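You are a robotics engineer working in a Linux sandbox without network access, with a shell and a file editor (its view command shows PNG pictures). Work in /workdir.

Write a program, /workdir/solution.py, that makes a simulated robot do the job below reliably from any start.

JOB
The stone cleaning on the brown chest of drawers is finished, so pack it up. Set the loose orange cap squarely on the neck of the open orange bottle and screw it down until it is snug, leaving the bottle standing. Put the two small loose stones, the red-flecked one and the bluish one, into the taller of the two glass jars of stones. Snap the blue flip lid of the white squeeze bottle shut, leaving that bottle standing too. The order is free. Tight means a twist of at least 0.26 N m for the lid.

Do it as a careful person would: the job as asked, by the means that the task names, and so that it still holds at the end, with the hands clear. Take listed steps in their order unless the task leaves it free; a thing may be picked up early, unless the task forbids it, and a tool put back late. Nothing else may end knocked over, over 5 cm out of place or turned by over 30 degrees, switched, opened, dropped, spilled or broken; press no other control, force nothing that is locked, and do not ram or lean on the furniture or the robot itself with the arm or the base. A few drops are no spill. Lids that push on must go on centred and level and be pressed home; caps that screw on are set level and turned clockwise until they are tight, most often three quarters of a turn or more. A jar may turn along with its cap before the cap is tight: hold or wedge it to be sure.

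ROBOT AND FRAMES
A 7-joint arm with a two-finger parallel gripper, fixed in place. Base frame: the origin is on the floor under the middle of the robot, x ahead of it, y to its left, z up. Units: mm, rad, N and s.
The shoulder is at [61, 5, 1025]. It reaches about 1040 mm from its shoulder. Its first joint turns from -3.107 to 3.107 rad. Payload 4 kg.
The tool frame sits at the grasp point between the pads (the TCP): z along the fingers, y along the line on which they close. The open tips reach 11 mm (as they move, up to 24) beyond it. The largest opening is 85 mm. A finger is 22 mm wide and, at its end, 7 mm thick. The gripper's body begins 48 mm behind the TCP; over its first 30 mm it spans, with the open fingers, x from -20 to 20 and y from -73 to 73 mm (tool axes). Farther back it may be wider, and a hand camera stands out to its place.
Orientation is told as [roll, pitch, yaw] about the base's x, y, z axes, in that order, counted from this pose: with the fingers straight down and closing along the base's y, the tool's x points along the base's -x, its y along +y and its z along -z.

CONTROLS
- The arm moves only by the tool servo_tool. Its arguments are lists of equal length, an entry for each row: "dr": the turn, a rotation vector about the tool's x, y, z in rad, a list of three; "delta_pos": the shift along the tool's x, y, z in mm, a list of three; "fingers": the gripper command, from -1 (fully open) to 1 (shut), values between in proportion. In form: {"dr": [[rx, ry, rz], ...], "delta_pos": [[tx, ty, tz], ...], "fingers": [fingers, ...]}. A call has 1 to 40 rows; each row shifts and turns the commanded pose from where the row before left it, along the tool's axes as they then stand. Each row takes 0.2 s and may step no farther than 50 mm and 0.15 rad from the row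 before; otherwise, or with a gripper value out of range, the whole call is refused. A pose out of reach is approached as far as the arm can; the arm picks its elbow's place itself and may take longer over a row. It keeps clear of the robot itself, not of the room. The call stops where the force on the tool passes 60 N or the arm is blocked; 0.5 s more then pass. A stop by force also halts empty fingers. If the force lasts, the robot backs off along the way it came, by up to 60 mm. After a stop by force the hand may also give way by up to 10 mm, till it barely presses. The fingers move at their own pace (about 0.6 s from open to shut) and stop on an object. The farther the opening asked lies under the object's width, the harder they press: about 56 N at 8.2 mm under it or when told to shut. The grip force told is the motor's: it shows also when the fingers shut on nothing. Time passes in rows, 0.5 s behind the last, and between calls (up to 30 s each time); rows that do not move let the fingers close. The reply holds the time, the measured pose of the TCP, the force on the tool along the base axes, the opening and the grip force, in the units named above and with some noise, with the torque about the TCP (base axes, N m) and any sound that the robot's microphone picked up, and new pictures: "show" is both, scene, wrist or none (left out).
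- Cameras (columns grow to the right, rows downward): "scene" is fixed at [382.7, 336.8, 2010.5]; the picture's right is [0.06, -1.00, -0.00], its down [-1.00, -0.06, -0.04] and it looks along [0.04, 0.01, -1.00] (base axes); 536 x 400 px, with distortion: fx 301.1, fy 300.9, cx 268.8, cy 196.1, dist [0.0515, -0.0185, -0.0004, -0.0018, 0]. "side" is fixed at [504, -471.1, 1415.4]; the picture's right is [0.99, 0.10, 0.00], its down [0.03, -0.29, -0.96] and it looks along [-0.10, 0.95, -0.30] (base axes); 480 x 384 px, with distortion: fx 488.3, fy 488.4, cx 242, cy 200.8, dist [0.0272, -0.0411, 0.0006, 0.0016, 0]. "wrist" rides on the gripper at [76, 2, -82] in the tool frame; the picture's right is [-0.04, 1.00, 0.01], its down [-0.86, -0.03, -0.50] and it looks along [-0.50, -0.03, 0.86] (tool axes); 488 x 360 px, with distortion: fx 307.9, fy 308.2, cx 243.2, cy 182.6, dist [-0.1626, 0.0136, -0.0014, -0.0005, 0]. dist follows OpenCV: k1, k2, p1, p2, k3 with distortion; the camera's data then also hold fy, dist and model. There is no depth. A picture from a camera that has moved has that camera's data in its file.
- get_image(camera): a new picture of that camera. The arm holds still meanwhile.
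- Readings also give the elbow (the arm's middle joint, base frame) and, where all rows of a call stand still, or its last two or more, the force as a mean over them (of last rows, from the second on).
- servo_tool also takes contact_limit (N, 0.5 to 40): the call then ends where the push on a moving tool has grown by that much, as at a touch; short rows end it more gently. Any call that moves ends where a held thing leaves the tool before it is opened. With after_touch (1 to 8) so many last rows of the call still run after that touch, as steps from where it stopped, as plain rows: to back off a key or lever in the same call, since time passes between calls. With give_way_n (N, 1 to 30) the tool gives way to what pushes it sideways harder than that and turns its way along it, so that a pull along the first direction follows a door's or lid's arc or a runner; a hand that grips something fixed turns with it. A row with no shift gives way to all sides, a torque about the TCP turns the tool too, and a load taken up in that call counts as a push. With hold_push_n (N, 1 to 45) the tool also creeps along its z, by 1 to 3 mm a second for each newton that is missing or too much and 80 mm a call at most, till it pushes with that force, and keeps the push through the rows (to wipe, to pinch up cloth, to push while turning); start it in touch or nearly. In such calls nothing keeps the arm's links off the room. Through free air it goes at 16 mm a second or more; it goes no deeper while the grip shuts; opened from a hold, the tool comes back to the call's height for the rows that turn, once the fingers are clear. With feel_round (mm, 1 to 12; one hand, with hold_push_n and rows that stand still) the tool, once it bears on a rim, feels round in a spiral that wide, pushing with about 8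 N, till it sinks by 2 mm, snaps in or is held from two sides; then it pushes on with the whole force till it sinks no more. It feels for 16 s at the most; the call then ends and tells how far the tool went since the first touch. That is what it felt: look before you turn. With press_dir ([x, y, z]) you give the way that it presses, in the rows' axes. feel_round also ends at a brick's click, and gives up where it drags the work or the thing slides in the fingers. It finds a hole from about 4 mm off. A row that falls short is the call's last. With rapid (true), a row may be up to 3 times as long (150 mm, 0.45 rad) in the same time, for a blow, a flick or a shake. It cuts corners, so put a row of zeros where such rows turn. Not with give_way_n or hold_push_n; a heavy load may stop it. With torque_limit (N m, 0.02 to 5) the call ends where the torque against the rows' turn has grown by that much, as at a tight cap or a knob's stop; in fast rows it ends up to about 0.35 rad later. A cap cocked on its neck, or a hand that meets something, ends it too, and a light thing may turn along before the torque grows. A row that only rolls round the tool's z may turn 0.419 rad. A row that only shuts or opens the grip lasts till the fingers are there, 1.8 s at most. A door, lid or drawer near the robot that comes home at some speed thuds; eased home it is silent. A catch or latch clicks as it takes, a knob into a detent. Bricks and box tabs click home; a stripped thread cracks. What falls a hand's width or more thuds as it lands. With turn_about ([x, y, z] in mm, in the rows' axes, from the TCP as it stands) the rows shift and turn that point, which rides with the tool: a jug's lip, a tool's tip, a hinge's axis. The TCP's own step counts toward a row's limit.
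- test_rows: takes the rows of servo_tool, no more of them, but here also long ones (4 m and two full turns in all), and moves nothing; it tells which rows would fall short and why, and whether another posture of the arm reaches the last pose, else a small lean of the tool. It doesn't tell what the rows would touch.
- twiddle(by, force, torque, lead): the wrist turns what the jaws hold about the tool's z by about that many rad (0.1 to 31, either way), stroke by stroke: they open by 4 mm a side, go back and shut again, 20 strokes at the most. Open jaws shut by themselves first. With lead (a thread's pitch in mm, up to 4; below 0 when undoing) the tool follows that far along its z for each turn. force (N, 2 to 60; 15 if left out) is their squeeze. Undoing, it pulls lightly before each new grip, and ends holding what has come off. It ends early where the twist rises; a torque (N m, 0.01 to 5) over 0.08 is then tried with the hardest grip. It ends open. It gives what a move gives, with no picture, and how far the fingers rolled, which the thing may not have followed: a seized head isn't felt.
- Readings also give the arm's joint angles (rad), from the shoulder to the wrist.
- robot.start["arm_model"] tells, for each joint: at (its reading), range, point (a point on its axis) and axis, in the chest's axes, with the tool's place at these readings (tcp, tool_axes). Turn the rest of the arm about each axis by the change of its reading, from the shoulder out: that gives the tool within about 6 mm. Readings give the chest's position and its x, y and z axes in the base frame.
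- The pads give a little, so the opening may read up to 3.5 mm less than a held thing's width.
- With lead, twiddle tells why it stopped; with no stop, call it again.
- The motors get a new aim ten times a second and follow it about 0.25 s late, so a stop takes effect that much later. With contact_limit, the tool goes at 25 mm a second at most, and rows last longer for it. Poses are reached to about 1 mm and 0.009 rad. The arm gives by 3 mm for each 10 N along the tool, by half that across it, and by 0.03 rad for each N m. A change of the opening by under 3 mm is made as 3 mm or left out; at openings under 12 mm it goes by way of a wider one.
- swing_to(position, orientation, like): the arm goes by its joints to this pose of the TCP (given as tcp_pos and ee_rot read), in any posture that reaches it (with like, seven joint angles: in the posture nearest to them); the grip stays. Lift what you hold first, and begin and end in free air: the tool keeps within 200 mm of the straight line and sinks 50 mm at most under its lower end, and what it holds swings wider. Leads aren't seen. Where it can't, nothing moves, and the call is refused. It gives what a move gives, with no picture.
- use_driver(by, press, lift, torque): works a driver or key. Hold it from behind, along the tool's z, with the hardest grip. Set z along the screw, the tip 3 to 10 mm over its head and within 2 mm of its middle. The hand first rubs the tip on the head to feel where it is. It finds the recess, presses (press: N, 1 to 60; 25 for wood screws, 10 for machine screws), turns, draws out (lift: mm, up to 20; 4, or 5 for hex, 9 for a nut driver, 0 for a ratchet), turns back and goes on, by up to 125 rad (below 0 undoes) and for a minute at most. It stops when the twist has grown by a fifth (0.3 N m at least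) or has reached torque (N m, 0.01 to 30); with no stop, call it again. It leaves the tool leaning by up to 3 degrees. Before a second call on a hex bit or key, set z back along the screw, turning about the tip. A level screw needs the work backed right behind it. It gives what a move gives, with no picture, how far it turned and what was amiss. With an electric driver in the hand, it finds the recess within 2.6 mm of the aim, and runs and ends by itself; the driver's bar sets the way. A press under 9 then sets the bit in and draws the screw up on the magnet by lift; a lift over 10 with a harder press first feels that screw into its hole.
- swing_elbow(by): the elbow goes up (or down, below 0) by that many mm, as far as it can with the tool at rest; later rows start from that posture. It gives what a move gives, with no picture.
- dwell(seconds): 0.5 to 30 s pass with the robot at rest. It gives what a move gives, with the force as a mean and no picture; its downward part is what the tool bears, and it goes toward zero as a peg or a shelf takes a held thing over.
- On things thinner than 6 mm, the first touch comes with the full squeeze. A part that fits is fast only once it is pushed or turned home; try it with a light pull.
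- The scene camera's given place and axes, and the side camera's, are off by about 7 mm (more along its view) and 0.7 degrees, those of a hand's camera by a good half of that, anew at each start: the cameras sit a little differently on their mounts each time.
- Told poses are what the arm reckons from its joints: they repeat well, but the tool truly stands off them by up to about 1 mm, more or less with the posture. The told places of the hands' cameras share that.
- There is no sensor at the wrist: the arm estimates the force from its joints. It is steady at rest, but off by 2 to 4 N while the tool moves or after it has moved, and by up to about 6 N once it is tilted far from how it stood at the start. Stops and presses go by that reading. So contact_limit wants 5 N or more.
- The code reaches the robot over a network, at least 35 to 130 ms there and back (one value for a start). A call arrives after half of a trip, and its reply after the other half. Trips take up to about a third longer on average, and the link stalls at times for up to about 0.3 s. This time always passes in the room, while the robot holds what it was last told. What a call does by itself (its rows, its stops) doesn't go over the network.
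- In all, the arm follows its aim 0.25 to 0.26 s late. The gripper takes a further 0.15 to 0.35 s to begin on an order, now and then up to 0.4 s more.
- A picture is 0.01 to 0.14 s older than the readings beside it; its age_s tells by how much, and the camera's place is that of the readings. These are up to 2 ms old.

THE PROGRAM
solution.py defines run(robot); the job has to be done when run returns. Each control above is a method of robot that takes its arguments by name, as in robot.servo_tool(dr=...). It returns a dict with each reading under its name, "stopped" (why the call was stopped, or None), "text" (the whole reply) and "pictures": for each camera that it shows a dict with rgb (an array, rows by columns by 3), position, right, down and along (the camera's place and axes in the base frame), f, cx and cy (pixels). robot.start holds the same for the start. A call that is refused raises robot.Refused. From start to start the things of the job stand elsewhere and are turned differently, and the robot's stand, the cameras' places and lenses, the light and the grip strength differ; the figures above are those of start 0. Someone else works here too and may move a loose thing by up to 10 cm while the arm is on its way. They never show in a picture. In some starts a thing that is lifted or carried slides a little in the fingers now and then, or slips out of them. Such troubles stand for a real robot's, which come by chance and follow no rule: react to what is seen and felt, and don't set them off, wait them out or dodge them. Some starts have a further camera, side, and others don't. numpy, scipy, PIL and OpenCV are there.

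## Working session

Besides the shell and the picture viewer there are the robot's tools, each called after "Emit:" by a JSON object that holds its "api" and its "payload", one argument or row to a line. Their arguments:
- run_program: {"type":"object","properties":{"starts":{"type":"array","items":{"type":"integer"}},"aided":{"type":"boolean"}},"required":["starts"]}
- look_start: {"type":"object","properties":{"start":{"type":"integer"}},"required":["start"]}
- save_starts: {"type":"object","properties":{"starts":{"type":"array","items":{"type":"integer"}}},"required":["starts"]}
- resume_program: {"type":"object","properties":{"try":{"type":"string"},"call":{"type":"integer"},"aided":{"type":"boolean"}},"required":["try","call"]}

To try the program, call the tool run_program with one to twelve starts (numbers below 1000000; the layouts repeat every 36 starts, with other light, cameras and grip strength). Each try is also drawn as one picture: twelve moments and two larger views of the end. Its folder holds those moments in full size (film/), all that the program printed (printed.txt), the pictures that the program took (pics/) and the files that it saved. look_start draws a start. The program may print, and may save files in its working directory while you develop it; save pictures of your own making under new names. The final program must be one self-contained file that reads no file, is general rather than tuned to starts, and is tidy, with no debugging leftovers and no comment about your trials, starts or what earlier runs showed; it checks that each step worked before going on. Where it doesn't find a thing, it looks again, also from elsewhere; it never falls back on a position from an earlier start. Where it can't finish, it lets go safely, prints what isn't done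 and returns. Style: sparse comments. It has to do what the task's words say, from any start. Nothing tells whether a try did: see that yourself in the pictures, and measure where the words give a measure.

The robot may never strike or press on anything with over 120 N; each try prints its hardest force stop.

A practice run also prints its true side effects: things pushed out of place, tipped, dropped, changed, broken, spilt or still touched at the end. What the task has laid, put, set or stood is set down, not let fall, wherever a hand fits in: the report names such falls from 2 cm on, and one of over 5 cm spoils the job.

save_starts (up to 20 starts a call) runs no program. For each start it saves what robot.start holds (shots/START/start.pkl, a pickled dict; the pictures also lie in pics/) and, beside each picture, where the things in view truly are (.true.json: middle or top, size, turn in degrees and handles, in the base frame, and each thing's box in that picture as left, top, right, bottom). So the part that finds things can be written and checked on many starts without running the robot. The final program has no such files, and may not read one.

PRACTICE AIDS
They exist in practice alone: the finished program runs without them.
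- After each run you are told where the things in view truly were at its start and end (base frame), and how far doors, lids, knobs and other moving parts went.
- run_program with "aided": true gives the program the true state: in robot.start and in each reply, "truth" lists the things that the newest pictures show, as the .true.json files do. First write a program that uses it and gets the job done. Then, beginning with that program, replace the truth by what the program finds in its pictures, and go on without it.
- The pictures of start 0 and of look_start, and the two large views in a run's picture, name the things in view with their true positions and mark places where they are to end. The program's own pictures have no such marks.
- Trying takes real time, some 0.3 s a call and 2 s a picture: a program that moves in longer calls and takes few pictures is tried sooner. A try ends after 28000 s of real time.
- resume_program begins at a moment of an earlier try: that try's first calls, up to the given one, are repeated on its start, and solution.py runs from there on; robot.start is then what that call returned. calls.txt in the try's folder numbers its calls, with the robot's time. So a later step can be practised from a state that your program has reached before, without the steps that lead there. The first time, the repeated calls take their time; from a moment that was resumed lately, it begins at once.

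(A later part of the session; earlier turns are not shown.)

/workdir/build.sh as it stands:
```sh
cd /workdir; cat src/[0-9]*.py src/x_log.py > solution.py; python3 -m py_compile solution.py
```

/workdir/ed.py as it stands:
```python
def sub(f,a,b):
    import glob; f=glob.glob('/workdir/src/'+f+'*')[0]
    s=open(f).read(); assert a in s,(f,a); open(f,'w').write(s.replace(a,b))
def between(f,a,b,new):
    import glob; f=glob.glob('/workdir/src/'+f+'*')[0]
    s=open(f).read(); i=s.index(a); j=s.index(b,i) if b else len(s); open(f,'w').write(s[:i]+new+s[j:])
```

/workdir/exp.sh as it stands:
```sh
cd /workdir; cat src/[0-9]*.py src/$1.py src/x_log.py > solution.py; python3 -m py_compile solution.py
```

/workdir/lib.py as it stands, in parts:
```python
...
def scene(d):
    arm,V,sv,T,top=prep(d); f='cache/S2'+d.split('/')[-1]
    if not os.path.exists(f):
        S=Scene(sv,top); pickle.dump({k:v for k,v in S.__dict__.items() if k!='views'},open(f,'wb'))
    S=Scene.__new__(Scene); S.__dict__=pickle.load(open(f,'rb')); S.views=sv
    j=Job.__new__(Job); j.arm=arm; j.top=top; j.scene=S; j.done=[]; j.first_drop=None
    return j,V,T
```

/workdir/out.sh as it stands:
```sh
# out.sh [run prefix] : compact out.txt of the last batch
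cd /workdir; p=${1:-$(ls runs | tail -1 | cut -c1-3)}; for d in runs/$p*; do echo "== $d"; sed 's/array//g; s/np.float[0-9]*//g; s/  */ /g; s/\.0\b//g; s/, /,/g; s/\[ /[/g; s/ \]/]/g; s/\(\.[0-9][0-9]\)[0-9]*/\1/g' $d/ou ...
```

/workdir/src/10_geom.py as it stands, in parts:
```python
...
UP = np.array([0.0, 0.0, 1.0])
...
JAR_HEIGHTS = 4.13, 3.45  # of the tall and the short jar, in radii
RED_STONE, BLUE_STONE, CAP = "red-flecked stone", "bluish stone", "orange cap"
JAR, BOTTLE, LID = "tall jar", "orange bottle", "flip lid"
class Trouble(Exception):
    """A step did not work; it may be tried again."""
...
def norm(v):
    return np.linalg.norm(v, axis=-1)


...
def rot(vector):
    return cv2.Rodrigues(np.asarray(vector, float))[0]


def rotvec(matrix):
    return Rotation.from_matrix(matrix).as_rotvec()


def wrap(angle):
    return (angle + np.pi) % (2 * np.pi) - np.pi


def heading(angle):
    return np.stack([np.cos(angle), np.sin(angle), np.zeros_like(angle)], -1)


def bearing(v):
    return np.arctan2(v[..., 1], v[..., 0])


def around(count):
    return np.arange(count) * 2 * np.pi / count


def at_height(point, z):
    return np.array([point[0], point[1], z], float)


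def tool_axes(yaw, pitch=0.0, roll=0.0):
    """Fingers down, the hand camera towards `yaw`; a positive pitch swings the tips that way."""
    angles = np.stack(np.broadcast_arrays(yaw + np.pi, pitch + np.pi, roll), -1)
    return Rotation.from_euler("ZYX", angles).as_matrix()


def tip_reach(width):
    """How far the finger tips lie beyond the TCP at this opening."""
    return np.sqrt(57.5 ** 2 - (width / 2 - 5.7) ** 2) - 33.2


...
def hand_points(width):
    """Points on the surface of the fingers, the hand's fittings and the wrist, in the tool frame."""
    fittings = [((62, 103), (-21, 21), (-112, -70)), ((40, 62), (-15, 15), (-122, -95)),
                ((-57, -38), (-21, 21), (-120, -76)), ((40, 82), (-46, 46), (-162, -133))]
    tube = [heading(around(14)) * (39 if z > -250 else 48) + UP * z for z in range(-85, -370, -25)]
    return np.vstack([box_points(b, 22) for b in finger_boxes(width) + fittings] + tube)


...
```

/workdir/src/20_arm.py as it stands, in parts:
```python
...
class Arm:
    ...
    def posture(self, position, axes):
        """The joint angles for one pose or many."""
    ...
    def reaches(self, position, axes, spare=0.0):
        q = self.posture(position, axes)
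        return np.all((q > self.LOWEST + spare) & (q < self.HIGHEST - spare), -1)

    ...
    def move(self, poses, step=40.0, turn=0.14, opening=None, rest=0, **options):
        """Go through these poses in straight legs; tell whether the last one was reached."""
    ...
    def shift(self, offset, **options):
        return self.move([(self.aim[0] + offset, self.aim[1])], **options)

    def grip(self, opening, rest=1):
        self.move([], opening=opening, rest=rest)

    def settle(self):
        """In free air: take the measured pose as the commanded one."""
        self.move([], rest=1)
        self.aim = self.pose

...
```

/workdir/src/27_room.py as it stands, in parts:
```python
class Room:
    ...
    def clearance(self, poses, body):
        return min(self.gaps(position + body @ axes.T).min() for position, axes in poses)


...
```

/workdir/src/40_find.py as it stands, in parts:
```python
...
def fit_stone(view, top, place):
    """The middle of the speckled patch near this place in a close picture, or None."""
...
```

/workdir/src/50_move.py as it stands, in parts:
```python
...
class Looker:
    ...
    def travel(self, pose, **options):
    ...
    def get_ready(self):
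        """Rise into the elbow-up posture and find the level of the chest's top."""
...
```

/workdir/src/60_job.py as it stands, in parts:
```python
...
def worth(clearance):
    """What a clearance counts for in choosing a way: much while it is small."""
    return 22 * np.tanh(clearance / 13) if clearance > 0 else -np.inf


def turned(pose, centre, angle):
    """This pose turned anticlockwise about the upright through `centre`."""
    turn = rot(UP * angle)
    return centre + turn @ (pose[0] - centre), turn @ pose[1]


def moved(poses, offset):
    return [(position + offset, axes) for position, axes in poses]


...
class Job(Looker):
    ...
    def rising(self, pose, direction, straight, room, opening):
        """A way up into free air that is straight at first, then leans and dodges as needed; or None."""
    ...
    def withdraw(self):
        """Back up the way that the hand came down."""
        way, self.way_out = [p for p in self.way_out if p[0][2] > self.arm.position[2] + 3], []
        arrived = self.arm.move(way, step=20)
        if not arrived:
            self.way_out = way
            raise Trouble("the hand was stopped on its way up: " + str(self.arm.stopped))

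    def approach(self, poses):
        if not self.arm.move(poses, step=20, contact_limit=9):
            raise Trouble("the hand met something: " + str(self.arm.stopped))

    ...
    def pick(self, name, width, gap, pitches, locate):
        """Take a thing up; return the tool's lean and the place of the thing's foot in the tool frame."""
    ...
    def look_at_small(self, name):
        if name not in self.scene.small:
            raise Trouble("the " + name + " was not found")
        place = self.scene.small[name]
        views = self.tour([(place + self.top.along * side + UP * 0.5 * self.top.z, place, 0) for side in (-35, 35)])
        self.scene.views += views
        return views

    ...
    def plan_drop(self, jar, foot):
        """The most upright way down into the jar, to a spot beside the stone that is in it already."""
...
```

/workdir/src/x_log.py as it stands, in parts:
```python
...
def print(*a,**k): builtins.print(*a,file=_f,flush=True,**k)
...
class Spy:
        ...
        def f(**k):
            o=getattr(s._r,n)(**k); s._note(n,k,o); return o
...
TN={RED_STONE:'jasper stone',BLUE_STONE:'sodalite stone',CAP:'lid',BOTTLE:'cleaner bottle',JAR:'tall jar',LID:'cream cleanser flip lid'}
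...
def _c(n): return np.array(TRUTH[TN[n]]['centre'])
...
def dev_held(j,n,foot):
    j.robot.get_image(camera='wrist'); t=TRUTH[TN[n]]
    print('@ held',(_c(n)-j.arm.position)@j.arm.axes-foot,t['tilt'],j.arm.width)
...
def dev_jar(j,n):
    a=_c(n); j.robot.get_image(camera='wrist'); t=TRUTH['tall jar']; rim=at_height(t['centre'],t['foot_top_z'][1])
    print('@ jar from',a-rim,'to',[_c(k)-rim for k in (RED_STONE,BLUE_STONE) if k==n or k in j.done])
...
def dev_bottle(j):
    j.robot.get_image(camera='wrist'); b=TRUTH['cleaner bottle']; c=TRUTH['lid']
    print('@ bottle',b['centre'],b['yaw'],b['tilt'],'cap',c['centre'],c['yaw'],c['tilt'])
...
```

```bash
cd /workdir && sh out.sh | sed 's/\(\.[0-9]\)[0-9]/\1/g'
```

```text
== runs/013_start10
r rel 0 gap 4 t0 0 w 23 23 held [0. 0. 0.] -16 3 fell [-17.0 -6.4 16.] 31 59
r rel 15 gap 6 t0 59 w 22.4 22.4 held [-1.2 1.8 -0.9] 0 59 fell [14.0 -5.7 14.9] 22 0
r rel 30 gap 4 t0 0 w 23.7 23.7 held [0.1 -0.9 -0.] 10 1 fell [23.1 7.8 16.1] 15 59
r rel 45 gap 6 t0 59 w 22.4 22.4 held [1.4 0.0 -1.] 26 65 fell [1.6 -5.6 16.] 11 59
r rel 60 gap 4 t0 59 w 22.4 22.4 held [-1.9 -0.3 -1.] 38 73 fell [-2.1 -11.5 14.9] -28 0
r rel 75 gap 6 t0 0 w 30.4 20.8 held [-1.9 -2.5 1.] 48 73 fell [11.2 13.7 13.9] -3 0
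r rel 90 gap 4 t0 0 w 32.3 32.3 held [0.0 -0.9 1.] 0 0 fell [-14.6 -5.0 14.0] -3 0
r rel 105 gap 6 t0 0 w 27.2 20.8 held [-1.7 2.6 4.0] -30 56 fell [15.3 -2.9 11.9] -6 59
r rel 120 gap 4 t0 59 w 25.6 25.6 held [-0.9 1.0 0.] -20 59 fell [8.6 -4.7 14.9] -14 59
r rel 135 gap 6 t0 59 w 23 23 held [0.8 1.8 -2.] -6 80 fell [5.3 -17.6 16.0] -25 0
r rel 150 gap 4 t0 0 w 25.9 25.6 held [0.6 0.7 2.] -1 6 fell [-8.1 -3.5 13.0] -9 0
r rel 165 gap 6 t0 0 w 26.9 26.9 held [-0.2 1.3 1.] 1 0 fell [9.3 -16.2 12.] -2 48
b rel 0 gap 4 t0 0 w 27.5 27.5 held [1.2 2.9 1.0] 1 0 fell [1.2 0.7 13.9] -1 0
b rel 15 gap 6 t0 0 w 27.5 27.5 held [0.6 2.1 1.0] -1 0 fell [1.4 -6.0 13.9] -5 0
b rel 30 gap 4 t0 0 w 25.6 25.6 held [0.6 1.2 0.] -2 0 fell [10.2 10.7 13.9] -25 49
b rel 45 gap 6 t0 49 w 16.6 16.6 held [-2.7 4.7 -2.8] 31 65 fell [-2.4 -1.6 17.0] -332 78
b rel 60 gap 4 t0 78 w 19.8 19.8 held [-2.4 -2.7 -1.9] 77 91 fell [5.4 -7.3 22.0] 32 153
b rel 75 gap 6 t0 153 w 25.6 0 held [-7.3 -9.4 15.1] -60 153 fell [0. 0. 0.] 0 153
b rel 90 gap 4 t0 153 w 25.6 0 held [-13.8 5.8 15.0] -30 153 fell [0. 0. 0.] 0 153
b rel 105 gap 6 t0 153 w 0 0 held [-12.7 9.7 15.0] 309 153 fell [0. 0. 0.] 0 153
b rel 120 gap 4 t0 153 w 27.5 26.9 held [0.9 0.3 2.] 1 147 fell [4.4 -0.5 13.] -5 153
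b rel 135 gap 6 t0 153 w 25.3 25.3 held [1.3 -0.3 1.] -5 157 fell [-4.6 7.7 13.9] -318 153
b rel 150 gap 4 t0 153 w 25.6 25.6 held [1.9 -0.2 0.] -3 156 fell [-10.9 1.3 14.9] 7 153
b rel 165 gap 6 t0 153 w 25.3 25.3 held [0. 0. 0.] 0 153 fell [1.8 10.5 15.0] 2 153
```

```bash
cd /workdir && which gcc cc g++ clang; python3 -c "import mujoco" ; cat > src/e8.py <<'E'
def run(robot):
    j=Job(robot); j.get_ready(); arm=j.arm; top=j.top; z=TRUTH['tall jar']['foot_top_z'][0]
    def see(n):
        robot.get_image(camera='wrist'); t=TRUTH[TN[n]]; return np.array(t['centre']),t['yaw'],t['tilt']
    def pose(p,yaw,gap): return at_height(p,z+gap+tip_reach(28)),tool_axes(yaw)
    n=RED_STONE if TRUTH['tall jar']['size'][2]>220 else BLUE_STONE
    home=_c(n); base=bearing(home-arm.shoulder)
    arm.grip(48); j.travel(pose(home,base,330)); arm.move([pose(home,base,50)],step=20); p2,y2,t2=see(n)
    for fall,gentle in ((0,1),(0,0),(3,1),(3,0),(6,1),(6,0),(10,1),(15,1)):
        s='%s fall %d gentle %d:'%(n[0],fall,gentle)
        for rel in ((0,20,90,165) if n==RED_STONE else (0,30,90,135)):
            p,y,t=p2,y2,t2; yaw=base+wrap(2*(np.radians(y+rel)-base))/2; gap=4
            arm.move([pose(arm.aim[0],yaw,30),pose(p,yaw,30),pose(p,yaw,gap)],step=15); arm.grip(36); arm.grip(0,rest=2); w=arm.width
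            arm.move([pose(p,yaw,gap+10),pose(home,yaw,gap+10),pose(home,yaw,gap+fall)],step=10); p1,y1,t1=see(n); w=arm.width
            if gentle:
                arm.grip(w-4); arm.grip(w-.9); a=arm.reply['gripper_force']; arm.grip(w+2.2); b=arm.reply['gripper_force']
            else: a=b=0
            arm.grip(w+5.5,rest=2); p2,y2,t2=see(n)
            s+=' w%d f%d/%d t%d,%d,%d d%d,%d,%d |'%(w,a,b,t,t1,t2,*((p2-p1)@arm.axes).round())
            arm.grip(48); arm.shift(UP*28)
        print(s)
    arm.shift(UP*200)
E
sh exp.sh e8
```

```text
which: no gcc in (/usr/local/sbin:/usr/local/bin:/usr/sbin:/usr/bin:/sbin:/bin)
which: no cc in (/usr/local/sbin:/usr/local/bin:/usr/sbin:/usr/bin:/sbin:/bin)
which: no g++ in (/usr/local/sbin:/usr/local/bin:/usr/sbin:/usr/bin:/sbin:/bin)
which: no clang in (/usr/local/sbin:/usr/local/bin:/usr/sbin:/usr/bin:/sbin:/bin)
```

Emit:
{"api": "run_program", "payload": {
  "starts": [10,3],
  "aided": true
}}

```text
start 10: the program ran to its end; ended at 413 s after 365 calls; force stops 0; side effects: none; picture: runs/014_start10/film.png
truly, at the start (base frame, mm): cleaner bottle middle [538.0, 326.0, 866.0], turned -20.0 degrees; jasper stone middle [409.0, 260.0, 760.0], turned -60.0 degrees; tall jar middle [467.0, 433.0, 860.0], turned -103.0 degrees; sodalite stone middle [412.0, 311.0, 759.0], turned -153.0 degrees; cream cleanser flip lid middle [817.0, 364.0, 965.0], turned to 110.0 degrees (shut 0.0, open 150.0); wooden urn middle [207.0, 339.0, 840.0], turned -53.0 degrees; field stone middle [466.0, 434.0, 898.0], turned 19.0 degrees; field stone middle [469.0, 430.0, 872.0], turned 55.0 degrees; sock rabbit middle [323.0, 501.0, 872.0], turned -24.0 degrees; field stone middle [467.0, 435.0, 845.0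], turned -32.0 degrees
truly, at the end (base frame, mm): cleaner bottle middle [538.0, 326.0, 866.0], turned -20.0 degrees; jasper stone middle [416.0, 264.0, 760.0], turned -78.0 degrees; tall jar middle [467.0, 433.0, 860.0], turned -103.0 degrees; sodalite stone middle [412.0, 311.0, 759.0], turned -153.0 degrees; cream cleanser flip lid middle [817.0, 364.0, 965.0], turned to 110.0 degrees (shut 0.0, open 150.0); field stone middle [466.0, 434.0, 898.0], turned 19.0 degrees; field stone middle [469.0, 430.0, 872.0], turned 55.0 degrees; field stone middle [467.0, 435.0, 845.0], turned -32.0 degrees; field stone middle [466.0, 428.0, 819.0], turned -94.0 degrees; field stone middle [468.0, 432.0, 793.0], turned -107.0 degrees; wooden urn middle [207.0, 339.0, 840.0], turned -53.0 degrees; field stone middle [468.0, 434.0, 766.0], turned 120.0 degrees; sock rabbit middle [323.0, 501.0, 872.0], turned -24.0 degrees; mounted sketch middle [503.0, 561.0, 898.0], turned -12.0 degrees; field stone middle [698.0, 402.0, 846.0], turned 174.0 degrees; short jar middle [697.0, 400.0, 830.0], turned -75.0 degrees
truly, parts that move: cream cleanser flip lid turns from 0 (shut) to 150 (open) degrees: 110 at the start, 110 to 110 on the way, 110 at the end; corner chest top drawer slides from 0 (shut) to 283 (open) mm: 0 at the start, 0 to 0 on the way, 0 at the end

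start 3: the program ran to its end; ended at 430 s after 363 calls; force stops 0; side effects: none; picture: runs/014_start3/film.png
truly, at the start (base frame, mm): cleaner bottle middle [494.0, 334.0, 871.0], turned -142.0 degrees; jasper stone middle [97.0, 291.0, 765.0], turned -171.0 degrees; tall jar middle [330.0, 487.0, 864.0], turned -93.0 degrees; sodalite stone middle [316.0, 323.0, 764.0], turned -142.0 degrees; cream cleanser flip lid middle [739.0, 474.0, 950.0], turned to 137.1 degrees (shut 0.0, open 150.0); field stone middle [328.0, 488.0, 902.0], turned 28.0 degrees; field stone middle [333.0, 485.0, 876.0], turned 64.0 degrees; wooden urn middle [147.0, 378.0, 845.0], turned -106.0 degrees; field stone middle [330.0, 490.0, 850.0], turned -23.0 degrees; field stone middle [330.0, 482.0, 824.0], turned -85.0 degrees; sock rabbit middle [121.0, 522.0, 881.0], turned 11.0 degrees
truly, at the end (base frame, mm): cleaner bottle middle [494.0, 334.0, 871.0], turned -142.0 degrees; jasper stone middle [97.0, 291.0, 765.0], turned -171.0 degrees; tall jar middle [330.0, 487.0, 864.0], turned -93.0 degrees; sodalite stone middle [330.0, 342.0, 761.0], turned -175.0 degrees; cream cleanser flip lid middle [739.0, 474.0, 950.0], turned to 137.1 degrees (shut 0.0, open 150.0); field stone middle [328.0, 488.0, 902.0], turned 28.0 degrees; field stone middle [333.0, 485.0, 876.0], turned 64.0 degrees; field stone middle [330.0, 490.0, 850.0], turned -23.0 degrees; field stone middle [330.0, 482.0, 824.0], turned -85.0 degrees; field stone middle [331.0, 486.0, 798.0], turned -97.0 degrees; wooden urn middle [147.0, 378.0, 845.0], turned -106.0 degrees; field stone middle [331.0, 488.0, 772.0], turned 129.0 degrees; mounted sketch middle [417.0, 610.0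, 894.0], turned 2.0 degrees; sock rabbit middle [121.0, 522.0, 881.0], turned 11.0 degrees; field stone middle [606.0, 560.0, 850.0], turned 105.0 degrees; lid middle [638.0, 389.0, 766.0], turned -87.0 degrees
truly, parts that move: cream cleanser flip lid turns from 0 (shut) to 150 (open) degrees: 137.1 at the start, 137.1 to 137.1 on the way, 137.1 at the end; corner chest top drawer slides from 0 (shut) to 280 (open) mm: 0 at the start, 0 to 0 on the way, 0 at the end
```

```bash
cd /workdir && sh out.sh
```

```text
== runs/014_start10
r fall 0 gentle 1: w23 f3/0 t0,5,0 d0,0,0 | w23 f2/0 t0,0,0 d-1,-1,0 | w32 f1/0 t0,0,0 d0,0,0 | w26 f2/0 t0,6,0 d0,0,0 |
r fall 0 gentle 0: w23 f0/0 t0,4,0 d-1,0,0 | w23 f0/0 t0,0,0 d0,0,0 | w32 f0/0 t0,0,0 d0,-1,0 | w26 f0/0 t0,3,0 d0,0,0 |
r fall 3 gentle 1: w23 f1/0 t0,5,0 d-1,-1,3 | w23 f2/0 t0,0,0 d-1,0,2 | w32 f0/0 t0,0,0 d1,1,3 | w26 f1/0 t0,5,0 d0,0,1 |
r fall 3 gentle 0: w23 f0/0 t0,4,0 d0,-1,3 | w23 f0/0 t0,0,0 d0,-1,1 | w32 f0/0 t0,0,0 d1,-1,2 | w26 f0/0 t0,6,0 d-1,1,1 |
r fall 6 gentle 1: w23 f1/0 t0,5,0 d-4,0,6 | w23 f0/0 t0,0,0 d-4,-1,5 | w32 f0/0 t0,0,0 d3,0,5 | w27 f0/0 t0,0,0 d4,-1,6 |
r fall 6 gentle 0: w23 f0/0 t0,6,0 d-4,1,6 | w23 f0/0 t0,0,0 d-3,-3,6 | w32 f0/0 t0,0,0 d-2,-2,5 | w27 f0/0 t0,0,0 d2,-2,5 |
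r fall 10 gentle 1: w23 f0/0 t0,5,0 d-10,1,10 | w23 f0/0 t0,0,0 d-7,1,9 | w32 f0/0 t0,0,0 d-1,1,10 | w26 f0/0 t0,6,0 d-2,2,7 |
r fall 15 gentle 1: w23 f0/0 t0,5,78 d-21,-1,14 | w17 f0/0 t78,72,85 d-5,-3,16 | w31 f0/0 t85,78,0 d-27,-1,17 | w27 f0/0 t0,1,75 d7,4,14 |
== runs/014_start3
b fall 0 gentle 1: w26 f2/0 t0,0,0 d-1,-1,0 | w25 f1/0 t0,0,0 d0,0,0 | w24 f0/0 t0,22,0 d-2,-1,4 | w25 f1/0 t0,64,64 d0,0,0 |
b fall 0 gentle 0: w18 f0/0 t64,63,64 d1,1,0 | w20 f0/0 t64,64,64 d0,0,0 | w28 f0/0 t64,64,64 d0,0,0 | w25 f0/0 t64,64,64 d-1,0,0 |
b fall 3 gentle 1: w18 f0/0 t64,63,64 d0,1,3 | w20 f0/0 t64,64,64 d0,0,3 | w28 f3/0 t64,64,64 d-3,0,3 | w25 f0/0 t64,64,0 d-13,0,7 |
b fall 3 gentle 0: w27 f0/0 t0,0,0 d1,-1,3 | w25 f0/0 t0,1,0 d-2,1,4 | w28 f0/0 t0,0,0 d1,3,3 | w24 f0/0 t0,64,45 d-5,-4,2 |
b fall 6 gentle 1: w26 f0/0 t45,0,0 d0,0,6 | w25 f0/0 t0,0,0 d5,0,6 | w28 f4/0 t0,0,0 d0,1,6 | w25 f0/0 t0,64,0 d-14,1,9 |
b fall 6 gentle 0: w26 f0/0 t0,0,0 d-6,3,5 | w25 f0/0 t0,0,0 d5,4,6 | w28 f0/0 t0,0,0 d4,3,7 | w25 f0/0 t0,64,102 d2,3,5 |
b fall 10 gentle 1: w24 f0/0 t102,153,153 d1,-4,10 | w24 f0/0 t153,153,153 d2,-8,10 | w24 f0/0 t153,153,153 d2,3,10 | w26 f0/0 t153,153,153 d-8,-3,10 |
b fall 15 gentle 1: w24 f0/0 t153,153,153 d2,-2,14 | w24 f0/0 t153,153,153 d-2,-10,15 | w25 f0/0 t153,153,153 d0,-2,15 | w25 f0/0 t153,153,153 d-1,-11,15 |
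```

```bash
cd /workdir
cat > src/e9.py <<'E'
def run(robot):
    j=Job(robot); j.get_ready(); arm=j.arm; top=j.top
    def rim():
        robot.get_image(camera='wrist'); t=TRUTH['tall jar']; return at_height(t['centre'],t['foot_top_z'][1])
    r=rim(); base=bearing(r-arm.shoulder); A=tool_axes(base); print(TRUTH['tall jar']['size'])
    arm.grip(30); j.travel((r+UP*90,A))
    for w,x,y,roll in [(0,0,0,0),(16,0,0,0),(20,0,0,0),(24,0,0,0),(28,0,0,0),(33,0,0,0),(24,6,0,0),(24,12,0,0),(24,-12,0,0),(24,18,0,0),(24,0,6,0),(24,0,-6,0),(24,0,12,0),(24,0,9,.08),(24,0,16,.16),(24,0,24,.26)]:
        A=tool_axes(base); B=A@rot([-roll,0,0]); tip=r+A@[x,y,0]; p=tip-B[:,2]*tip_reach(w)
        arm.grip(w); arm.move([(p-UP*25,B)],step=10); 
        ok=arm.move([(p-UP*72,B)],step=1.5,contact_limit=5)
        q=(arm.position+arm.axes[:,2]*tip_reach(arm.width)-r)@A; f=arm.force@A
        arm.move([(p-UP*25,B)],step=10); r2=rim()
        print(w,x,y,roll,'->',arm.width,q,f,(r2-r)[:2]); r=r2
    arm.shift(UP*100)
E
sh exp.sh e9
```

```text
(no output)
```

Emit:
{"api": "run_program", "payload": {
  "starts": [5,2],
  "aided": true
}}

```text
start 5: the program ran to its end; ended at 143 s after 97 calls; force stops 0; side effects: none; picture: runs/015_start5/film.png
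truly, at the start (base frame, mm): cleaner bottle middle [393.0, 326.0, 879.0], turned -41.0 degrees; jasper stone middle [361.0, 476.0, 771.0], turned -147.0 degrees; tall jar middle [524.0, 361.0, 873.0], turned 167.0 degrees; sodalite stone middle [516.0, 499.0, 770.0], turned 59.0 degrees; cream cleanser flip lid middle [436.0, -46.0, 953.0], turned to 141.0 degrees (shut 0.0, open 150.0); cream cleanser middle [440.0, -12.0, 852.0], turned 174.0 degrees; field stone middle [478.0, 123.0, 858.0], turned 82.0 degrees; field stone middle [476.0, 124.0, 831.0], turned -145.0 degrees; short jar middle [476.0, 125.0, 842.0], turned -166.0 degrees; field stone middle [474.0, 125.0, 805.0], turned 34.0 degrees; baseball glove middle [476.0, -189.0, 837.0], turned 174.0 degrees; lid middle [340.0, 142.0, 772.0], turned 170.0 degrees; field stone middle [476.0, 126.0, 778.0], turned -140.0 degrees
truly, at the end (base frame, mm): cleaner bottle middle [393.0, 326.0, 879.0], turned -41.0 degrees; jasper stone middle [361.0, 476.0, 771.0], turned -147.0 degrees; tall jar middle [528.0, 356.0, 873.0], turned 167.0 degrees; sodalite stone middle [516.0, 499.0, 770.0], turned 59.0 degrees; cream cleanser flip lid middle [436.0, -46.0, 953.0], turned to 141.0 degrees (shut 0.0, open 150.0); field stone middle [530.0, 358.0, 912.0], turned -71.0 degrees; field stone middle [525.0, 354.0, 885.0], turned -35.0 degrees; field stone middle [531.0, 356.0, 858.0], turned -122.0 degrees; field stone middle [523.0, 357.0, 831.0], turned 176.0 degrees; mounted sketch middle [649.0, 258.0, 899.0], turned -87.0 degrees; sock rabbit middle [625.0, 466.0, 885.0], turned -152.0 degrees; field stone middle [527.0, 355.0, 804.0], turned 164.0 degrees; field stone middle [529.0, 355.0, 778.0],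 turned 30.0 degrees; field stone middle [478.0, 123.0, 858.0], turned 82.0 degrees; short jar middle [476.0, 125.0, 842.0], turned -166.0 degrees; field stone middle [476.0, 124.0, 831.0], turned -145.0 degrees
truly, parts that move: cream cleanser flip lid turns from 0 (shut) to 150 (open) degrees: 141 at the start, 141 to 141 on the way, 141 at the end

start 2: the program ran to its end; ended at 39 s after 16 calls; force stops 0; side effects: none; picture: runs/015_start2/film.png
truly, at the start (base frame, mm): cleaner bottle middle [533.0, 107.0, 987.0], turned -146.0 degrees; jasper stone middle [708.0, 152.0, 865.0], turned 38.0 degrees; tall jar middle [703.0, 55.0, 980.0], turned 143.0 degrees; sodalite stone middle [607.0, 188.0, 865.0], turned -70.0 degrees; cream cleanser flip lid middle [380.0, -248.0, 1088.0], turned to 119.1 degrees (shut 0.0, open 150.0); lid middle [433.0, -6.0, 867.0], turned 137.0 degrees; cream cleanser middle [402.0, -222.0, 962.0], turned 139.0 degrees; field stone middle [530.0, -173.0, 963.0], turned 57.0 degrees; field stone middle [529.0, -172.0, 933.0], turned -170.0 degrees; short jar middle [529.0, -171.0, 945.0], turned 169.0 degrees; field stone middle [527.0, -169.0, 903.0], turned 9.0 degrees; field stone middle [529.0, -169.0, 873.0], turned -165.0 degrees; field stone middle [706.0, 56.0, 1023.0], turned -95.0 degrees; field stone middle [699.0, 54.0, 993.0], turned -60.0 degrees; field stone middle [706.0, 53.0, 963.0], turned -147.0 degrees; field stone middle [698.0, 58.0, 933.0], turned 152.0 degrees
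truly, at the end (base frame, mm): cleaner bottle middle [533.0, 107.0, 987.0], turned -146.0 degrees; jasper stone middle [708.0, 152.0, 865.0], turned 38.0 degrees; tall jar middle [703.0, 55.0, 980.0], turned 143.0 degrees; sodalite stone middle [607.0, 188.0, 865.0], turned -70.0 degrees; cream cleanser flip lid middle [380.0, -248.0, 1088.0], turned to 119.1 degrees (shut 0.0, open 150.0); field stone middle [706.0, 56.0, 1023.0], turned -95.0 degrees; field stone middle [699.0, 54.0, 993.0], turned -60.0 degrees; field stone middle [706.0, 53.0, 963.0], turned -147.0 degrees; field stone middle [698.0, 58.0, 933.0], turned 152.0 degrees; field stone middle [702.0, 54.0, 903.0], turned 139.0 degrees; mounted sketch middle [739.0, -159.0, 1012.0], turned -137.0 degrees; field stone middle [704.0, 54.0, 873.0], turned 6.0 degrees; sock rabbit middle [886.0, 173.0, 997.0], turned -169.0 degrees; field stone middle [530.0, -173.0, 963.0], turned 57.0 degrees; short jar middle [529.0, -171.0, 945.0], turned 169.0 degrees; field stone middle [529.0, -172.0, 933.0], turned -170.0 degrees
truly, parts that move: cream cleanser flip lid turns from 0 (shut) to 150 (open) degrees: 119.1 at the start, 119.1 to 119.1 on the way, 119.1 at the end
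EXCEPTION
```

```bash
cd /workdir && sh out.sh | sed 's/\(\.[0-9]\)[0-9]/\1/g'
```

```text
== runs/015_start2
[124,121,252]
Traceback most recent call last:
 File "solution.py",line 1308,in run
 try: _runSpyrobot
 ~~~~^^^^^^^^^^^^
 File "solution.py",line 1282,in run
 arm.grip30; j.travelr+UP*90,A
 ~~~~~~~~^^^^^^^^^^^^^
 File "solution.py",line 809,in travel
 raise Trouble"the arm fell short"
<run_path>.Trouble: the arm fell short

== runs/015_start5
[111,108,225]
0 0 0 0 -> 0 [0.1 0.5 56.7] [-2.8 -0.7 0.5] [0. 0.]
16 0 0 0 -> 15.9 [-0.2 0.3 45.9] [-1.8 0.9 0.6] [0. 0.]
20 0 0 0 -> 20 [-0.3 -0.7 44.8] [-1.2 0.9 0.8] [0. 0.]
24 0 0 0 -> 24 [0.5 -0.0 44.5] [-1.9 0.7 0.3] [0. 0.]
28 0 0 0 -> 28.1 [-0.2 0.3 43.4] [-2.1 1.9 0.7] [0. 0.]
33 0 0 0 -> 32.7 [0.7 0.0 42.4] [-2.0 2.4 0.6] [0. 0.]
24 6 0 0 -> 24 [6.0 -0.6 43.8] [-0.8 1.6 0.5] [0. 0.]
24 12 0 0 -> 24 [11.6 0.4 42.4] [-2.3 0.8 -0.2] [0. 0.]
24 -12 0 0 -> 24 [-11.5 0.3 42.7] [-2.0 0.8 0.3] [0. 0.]
24 18 0 0 -> 24 [17.4 -0.8 41.0] [-2.0 0.8 -0.2] [0. 0.]
24 0 6 0 -> 24 [-0.1 6.0 42.6] [-1.9 0.8 -0.5] [0. 0.]
24 0 -6 0 -> 24 [0.1 -5.4 42.2] [-1.4 1.1 -0.9] [0. 0.]
24 0 12 0 -> 24 [-0.3 11.5 39.7] [0.0 1.4 0.1] [1. 0.]
24 0 9 0.0 -> 24 [0.3 9.2 43.8] [-2.7 -2.2 -0.6] [0. 0.]
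24 0 16 0.1 -> 24 [-0.4 16.2 44.5] [-2.0 -0.1 -0.1] [0. 0.]
24 0 24 0.2 -> 24 [0.1 23.9 37.9] [-2.9 -0.4 -0.3] [3. -5.]
```

```bash
cd /workdir
python3 - <<'E'
from ed import *
between('60',"        arm.move(moved([start], -8 * UP), step=2, contact_limit=7)","    # ------------------------------------------------------------ the flip lid",'''        for axis in ([1, 0, 0], [0, 1, 0]) * SCAN:
            note = []
            for d in np.arange(-4, 4.1, 0.8):
                arm.move(moved([start], 21 * UP + d * np.array(axis)), step=5)
                arm.move(moved([start], 9 * UP + d * np.array(axis)), step=2, contact_limit=5)
                note.append("%.1f:%d" % ((arm.position - start[0]) @ axis, (arm.position - start[0])[2].round()))
                arm.move([(at_height(arm.aim[0], start[0][2] + 21), start[1])], step=5)
                arm.settle()
            print("# scan", *note)
            dev_bottle(self)
        arm.move(moved([start], 21 * UP), step=5)
        for offset in [0 * UP, *heading(around(6)) * 1.6, *heading(around(12)) * 3.2]:
            arm.move(moved([start], 21 * UP + offset), step=5)
            arm.move(moved([start], -10 * UP + offset), step=2, contact_limit=6)
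            print("# seat", arm.position - start[0], arm.force)
            if arm.position[2] < start[0][2] + 8:
                break
            arm.shift(4 * UP)
            arm.settle()
        else:
            raise Trouble("the cap did not go over the neck")
        self.taken_from = None
        dev_bottle(self)
        seat = seat + arm.position - start[0]
        total = 0.0

        def turn(angle, rate, push, **options):
            before = arm.aim
            poses = [turned(before, seat, -a) for a in np.linspace(0, angle, int(angle / rate) + 2)]
            arm.move(poses, hold_push_n=push, press_dir=(-before[1][2]).tolist(), **options)
            return wrap(-rotvec(arm.axes @ before[1].T)[2])

        while total < stroke - 0.05:
            total += turn(min(0.8, stroke - total), 0.06, 15, torque_limit=0.15)
            print("# turn", round(total, 2), arm.position - start[0], arm.force, arm.moment, arm.stopped, arm.reply["text"][:0])
            if arm.stopped:
                break
        dev_bottle(self)
        turn(0, 1, 45, rest=6)
        print("# push", arm.position - start[0], arm.force, arm.moment, arm.reply["text"])
        for _ in range(8):
            turn(0.05, 0.03, 45, rest=2)
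            m = [arm.moment[2]] + [self.robot.dwell(seconds=0.5)["moment"][2] for _ in range(4)]
            print("# more", arm.position - start[0], arm.force, np.array(m))
            dev_bottle(self)
        turn(0, 1, 2, rest=6)
        print("# ease", arm.position - start[0], arm.force, arm.moment)
        arm.grip(width + 16)
        arm.settle()
        self.way_out = self.rising(arm.aim, UP, 32, room, width + 16) or moved([arm.aim], UP * 32)
        self.withdraw()
        dev_bottle(self)

''')
between('60',"    def plan_drop(","    # ------------------------------------------------------------ the cap",'''    def plan_drop(self, jar, foot):
        """The most upright way down into the jar."""
        room, body = self.scene.room(JAR), hand_points(40)
        rim = at_height(jar, self.top.z + JAR_HEIGHTS[0] * jar[3])
        plans = []
        for pitch, yaw in itertools.product(np.arange(-3, 7) * 0.1, around(24)):
            axes = tool_axes(yaw, pitch)
            low = rim - UP * 50 - axes @ foot, axes
            if self.arm.reaches(*low, 0.03) and self.arm.reaches(low[0] - 75 * axes[:, 2], axes):
                merit = worth(room.clearance([low], body)) - 20 * abs(pitch) - 0.7 * abs(self.arm.posture(*low)[6])
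                plans.append((merit, low, pitch))
        for _, low, pitch in sorted(plans, key=lambda plan: -plan[0]):
            way = self.rising(low, -low[1][:, 2], 75, room, 40)
            if way and room.clearance(way, body) > 4:
                print("# drop", (pitch, room.clearance(way, body)))
                return way
        raise Trouble("the hand has no room at the jar")

    def pack_stone(self, name):
        arm, top = self.arm, self.top
        if len(self.scene.jars) < 2:
            raise Trouble("the two jars were not found")
        self.look_at_small(name)
        pitches = {pitch: 12 * abs(pitch) for pitch in np.arange(-8, 11) * 0.08}
        _, foot = self.pick(name, 30, 4, pitches, lambda view: fit_stone(view, top, self.scene.small[name]))
        jar = self.scene.jars[0]
        way = self.plan_drop(jar, foot)
        self.travel(way[-1], step=25)
        self.way_out = way
        self.approach(way[:0:-1])
        arm.move([(way[0][0] + 14 * way[0][1][:, 2], way[0][1])], step=2, contact_limit=5)
        arm.shift(-2.5 * arm.axes[:, 2])
        dev_held(self, name, foot)
        self.taken_from = None
        arm.grip(arm.width + 6, rest=3)
        print("# heard", arm.heard)
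        self.withdraw()
        dev_jar(self, name)

''')
between('x_log','def dev_jar','@dev\ndef dev_bottle','''def dev_jar(j,n):
    a=_c(n); o=j.robot.get_image(camera='wrist'); t=TRUTH['tall jar']; rim=at_height(t['centre'],t['foot_top_z'][1]-.268*t['size'][2]); R=rot(UP*np.radians(t['yaw']+122))
    F=[f for f in o['truth'] if f['name']=='field stone' and norm((f['centre']-rim)[:2])<50]
    print('@ JAR k%.2f'%(t['size'][2]/225),((a-rim)@R).round(),'to',[((_c(k)-rim)@R).round() for k in (RED_STONE,BLUE_STONE) if k==n or k in j.done],'stack',[(*((f['centre']-rim)@R).round().astype(int).tolist()[:2],f['tilt']) for f in sorted(F,key=lambda f:-f['centre'][2])])
SCAN=1
''')
E
sh build.sh
```

```text
(no output)
```

Emit:
{"api": "run_program", "payload": {
  "starts": [5,10],
  "aided": true
}}

```text
start 5: the program ran to its end; ended at 497 s after 313 calls; force stops 0; side effects: none; picture: runs/016_start5/film.png
truly, at the start (base frame, mm): cleaner bottle middle [393.0, 326.0, 879.0], turned -41.0 degrees; jasper stone middle [361.0, 476.0, 771.0], turned -147.0 degrees; tall jar middle [524.0, 361.0, 873.0], turned 167.0 degrees; sodalite stone middle [516.0, 499.0, 770.0], turned 59.0 degrees; cream cleanser flip lid middle [436.0, -46.0, 953.0], turned to 141.0 degrees (shut 0.0, open 150.0); cream cleanser middle [440.0, -12.0, 852.0], turned 174.0 degrees; field stone middle [478.0, 123.0, 858.0], turned 82.0 degrees; field stone middle [476.0, 124.0, 831.0], turned -145.0 degrees; short jar middle [476.0, 125.0, 842.0], turned -166.0 degrees; field stone middle [474.0, 125.0, 805.0], turned 34.0 degrees; baseball glove middle [476.0, -189.0, 837.0], turned 174.0 degrees; lid middle [340.0, 142.0, 772.0], turned 170.0 degrees;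 field stone middle [476.0, 126.0, 778.0], turned -140.0 degrees
truly, at the end (base frame, mm): cleaner bottle middle [393.0, 328.0, 879.0], turned -41.0 degrees; jasper stone middle [489.0, 378.0, 775.0], turned -131.0 degrees; tall jar middle [524.0, 361.0, 873.0], turned 167.0 degrees; sodalite stone middle [525.0, 322.0, 775.0], turned 22.0 degrees; cream cleanser flip lid middle [440.0, -11.0, 948.0], turned to -0.0 degrees (shut 0.0, open 150.0); cream cleanser middle [440.0, -12.0, 852.0], turned 174.0 degrees; field stone middle [478.0, 123.0, 858.0], turned 82.0 degrees; field stone middle [476.0, 124.0, 831.0], turned -145.0 degrees; short jar middle [476.0, 125.0, 842.0], turned -166.0 degrees; field stone middle [474.0, 125.0, 805.0], turned 34.0 degrees; baseball glove middle [476.0, -189.0, 837.0], turned 174.0 degrees; field stone middle [476.0, 126.0, 778.0], turned -140.0 degrees; model car middle [592.0, -28.0, 772.0], turned 174.0 degrees; lid middle [393.0, 328.0, 991.0], turned 78.0 degrees; mounted sketch middle [649.0, 258.0, 899.0], turned -87.0 degrees; field stone middle [526.0, 362.0, 912.0], turned -71.0 degrees
truly, parts that move: cream cleanser flip lid turns from 0 (shut) to 150 (open) degrees: 141 at the start, -0 to 141 on the way, -0 at the end; piano key c eight slides from 0 (shut) to 10 (open) mm: -0 at the start, -0 to -0 on the way, -0 at the end; corner chest top drawer slides from 0 (shut) to 287 (open) mm: 0 at the start, 0 to 0 on the way, 0 at the end

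start 10: the program ran to its end; ended at 472 s after 296 calls; force stops 0; side effects: none; picture: runs/016_start10/film.png
truly, at the start (base frame, mm): cleaner bottle middle [538.0, 326.0, 866.0], turned -20.0 degrees; jasper stone middle [409.0, 260.0, 760.0], turned -60.0 degrees; tall jar middle [467.0, 433.0, 860.0], turned -103.0 degrees; sodalite stone middle [412.0, 311.0, 759.0], turned -153.0 degrees; cream cleanser flip lid middle [817.0, 364.0, 965.0], turned to 110.0 degrees (shut 0.0, open 150.0); wooden urn middle [207.0, 339.0, 840.0], turned -53.0 degrees; field stone middle [466.0, 434.0, 898.0], turned 19.0 degrees; field stone middle [469.0, 430.0, 872.0], turned 55.0 degrees; sock rabbit middle [323.0, 501.0, 872.0], turned -24.0 degrees; field stone middle [467.0, 435.0, 845.0], turned -32.0 degrees
truly, at the end (base frame, mm): cleaner bottle middle [539.0, 327.0, 866.0], turned -20.0 degrees; jasper stone middle [489.0, 398.0, 822.0], turned -137.0 degrees; tall jar middle [467.0, 433.0, 860.0], turned -103.0 degrees; sodalite stone middle [436.0, 412.0, 764.0], turned -14.0 degrees; cream cleanser flip lid middle [788.0, 366.0, 953.0], turned to 5.4 degrees (shut 0.0, open 150.0); cream cleanser middle [788.0, 366.0, 848.0], turned -93.0 degrees; field stone middle [698.0, 402.0, 846.0], turned 174.0 degrees; lid middle [539.0, 327.0, 976.0], turned 29.0 degrees; field stone middle [698.0, 400.0, 819.0], turned -53.0 degrees; short jar middle [697.0, 400.0, 830.0], turned -75.0 degrees; field stone middle [697.0, 398.0, 793.0], turned 125.0 degrees; field stone middle [696.0, 400.0, 766.0], turned -48.0 degrees; baseball glove middle [961.0, 410.0, 826.0], turned -93.0 degrees; model car middle [799.0, 516.0, 763.0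], turned -93.0 degrees; field stone middle [464.0, 437.0, 898.0], turned 19.0 degrees; field stone middle [468.0, 432.0, 872.0], turned 54.0 degrees
truly, parts that move: cream cleanser flip lid turns from 0 (shut) to 150 (open) degrees: 110 at the start, 3.8 to 110 on the way, 5.4 at the end; piano key c eight slides from 0 (shut) to 9 (open) mm: -0 at the start, -0 to -0 on the way, -0 at the end; corner chest top drawer slides from 0 (shut) to 283 (open) mm: 0 at the start, 0 to 0 on the way, 0 at the end
```

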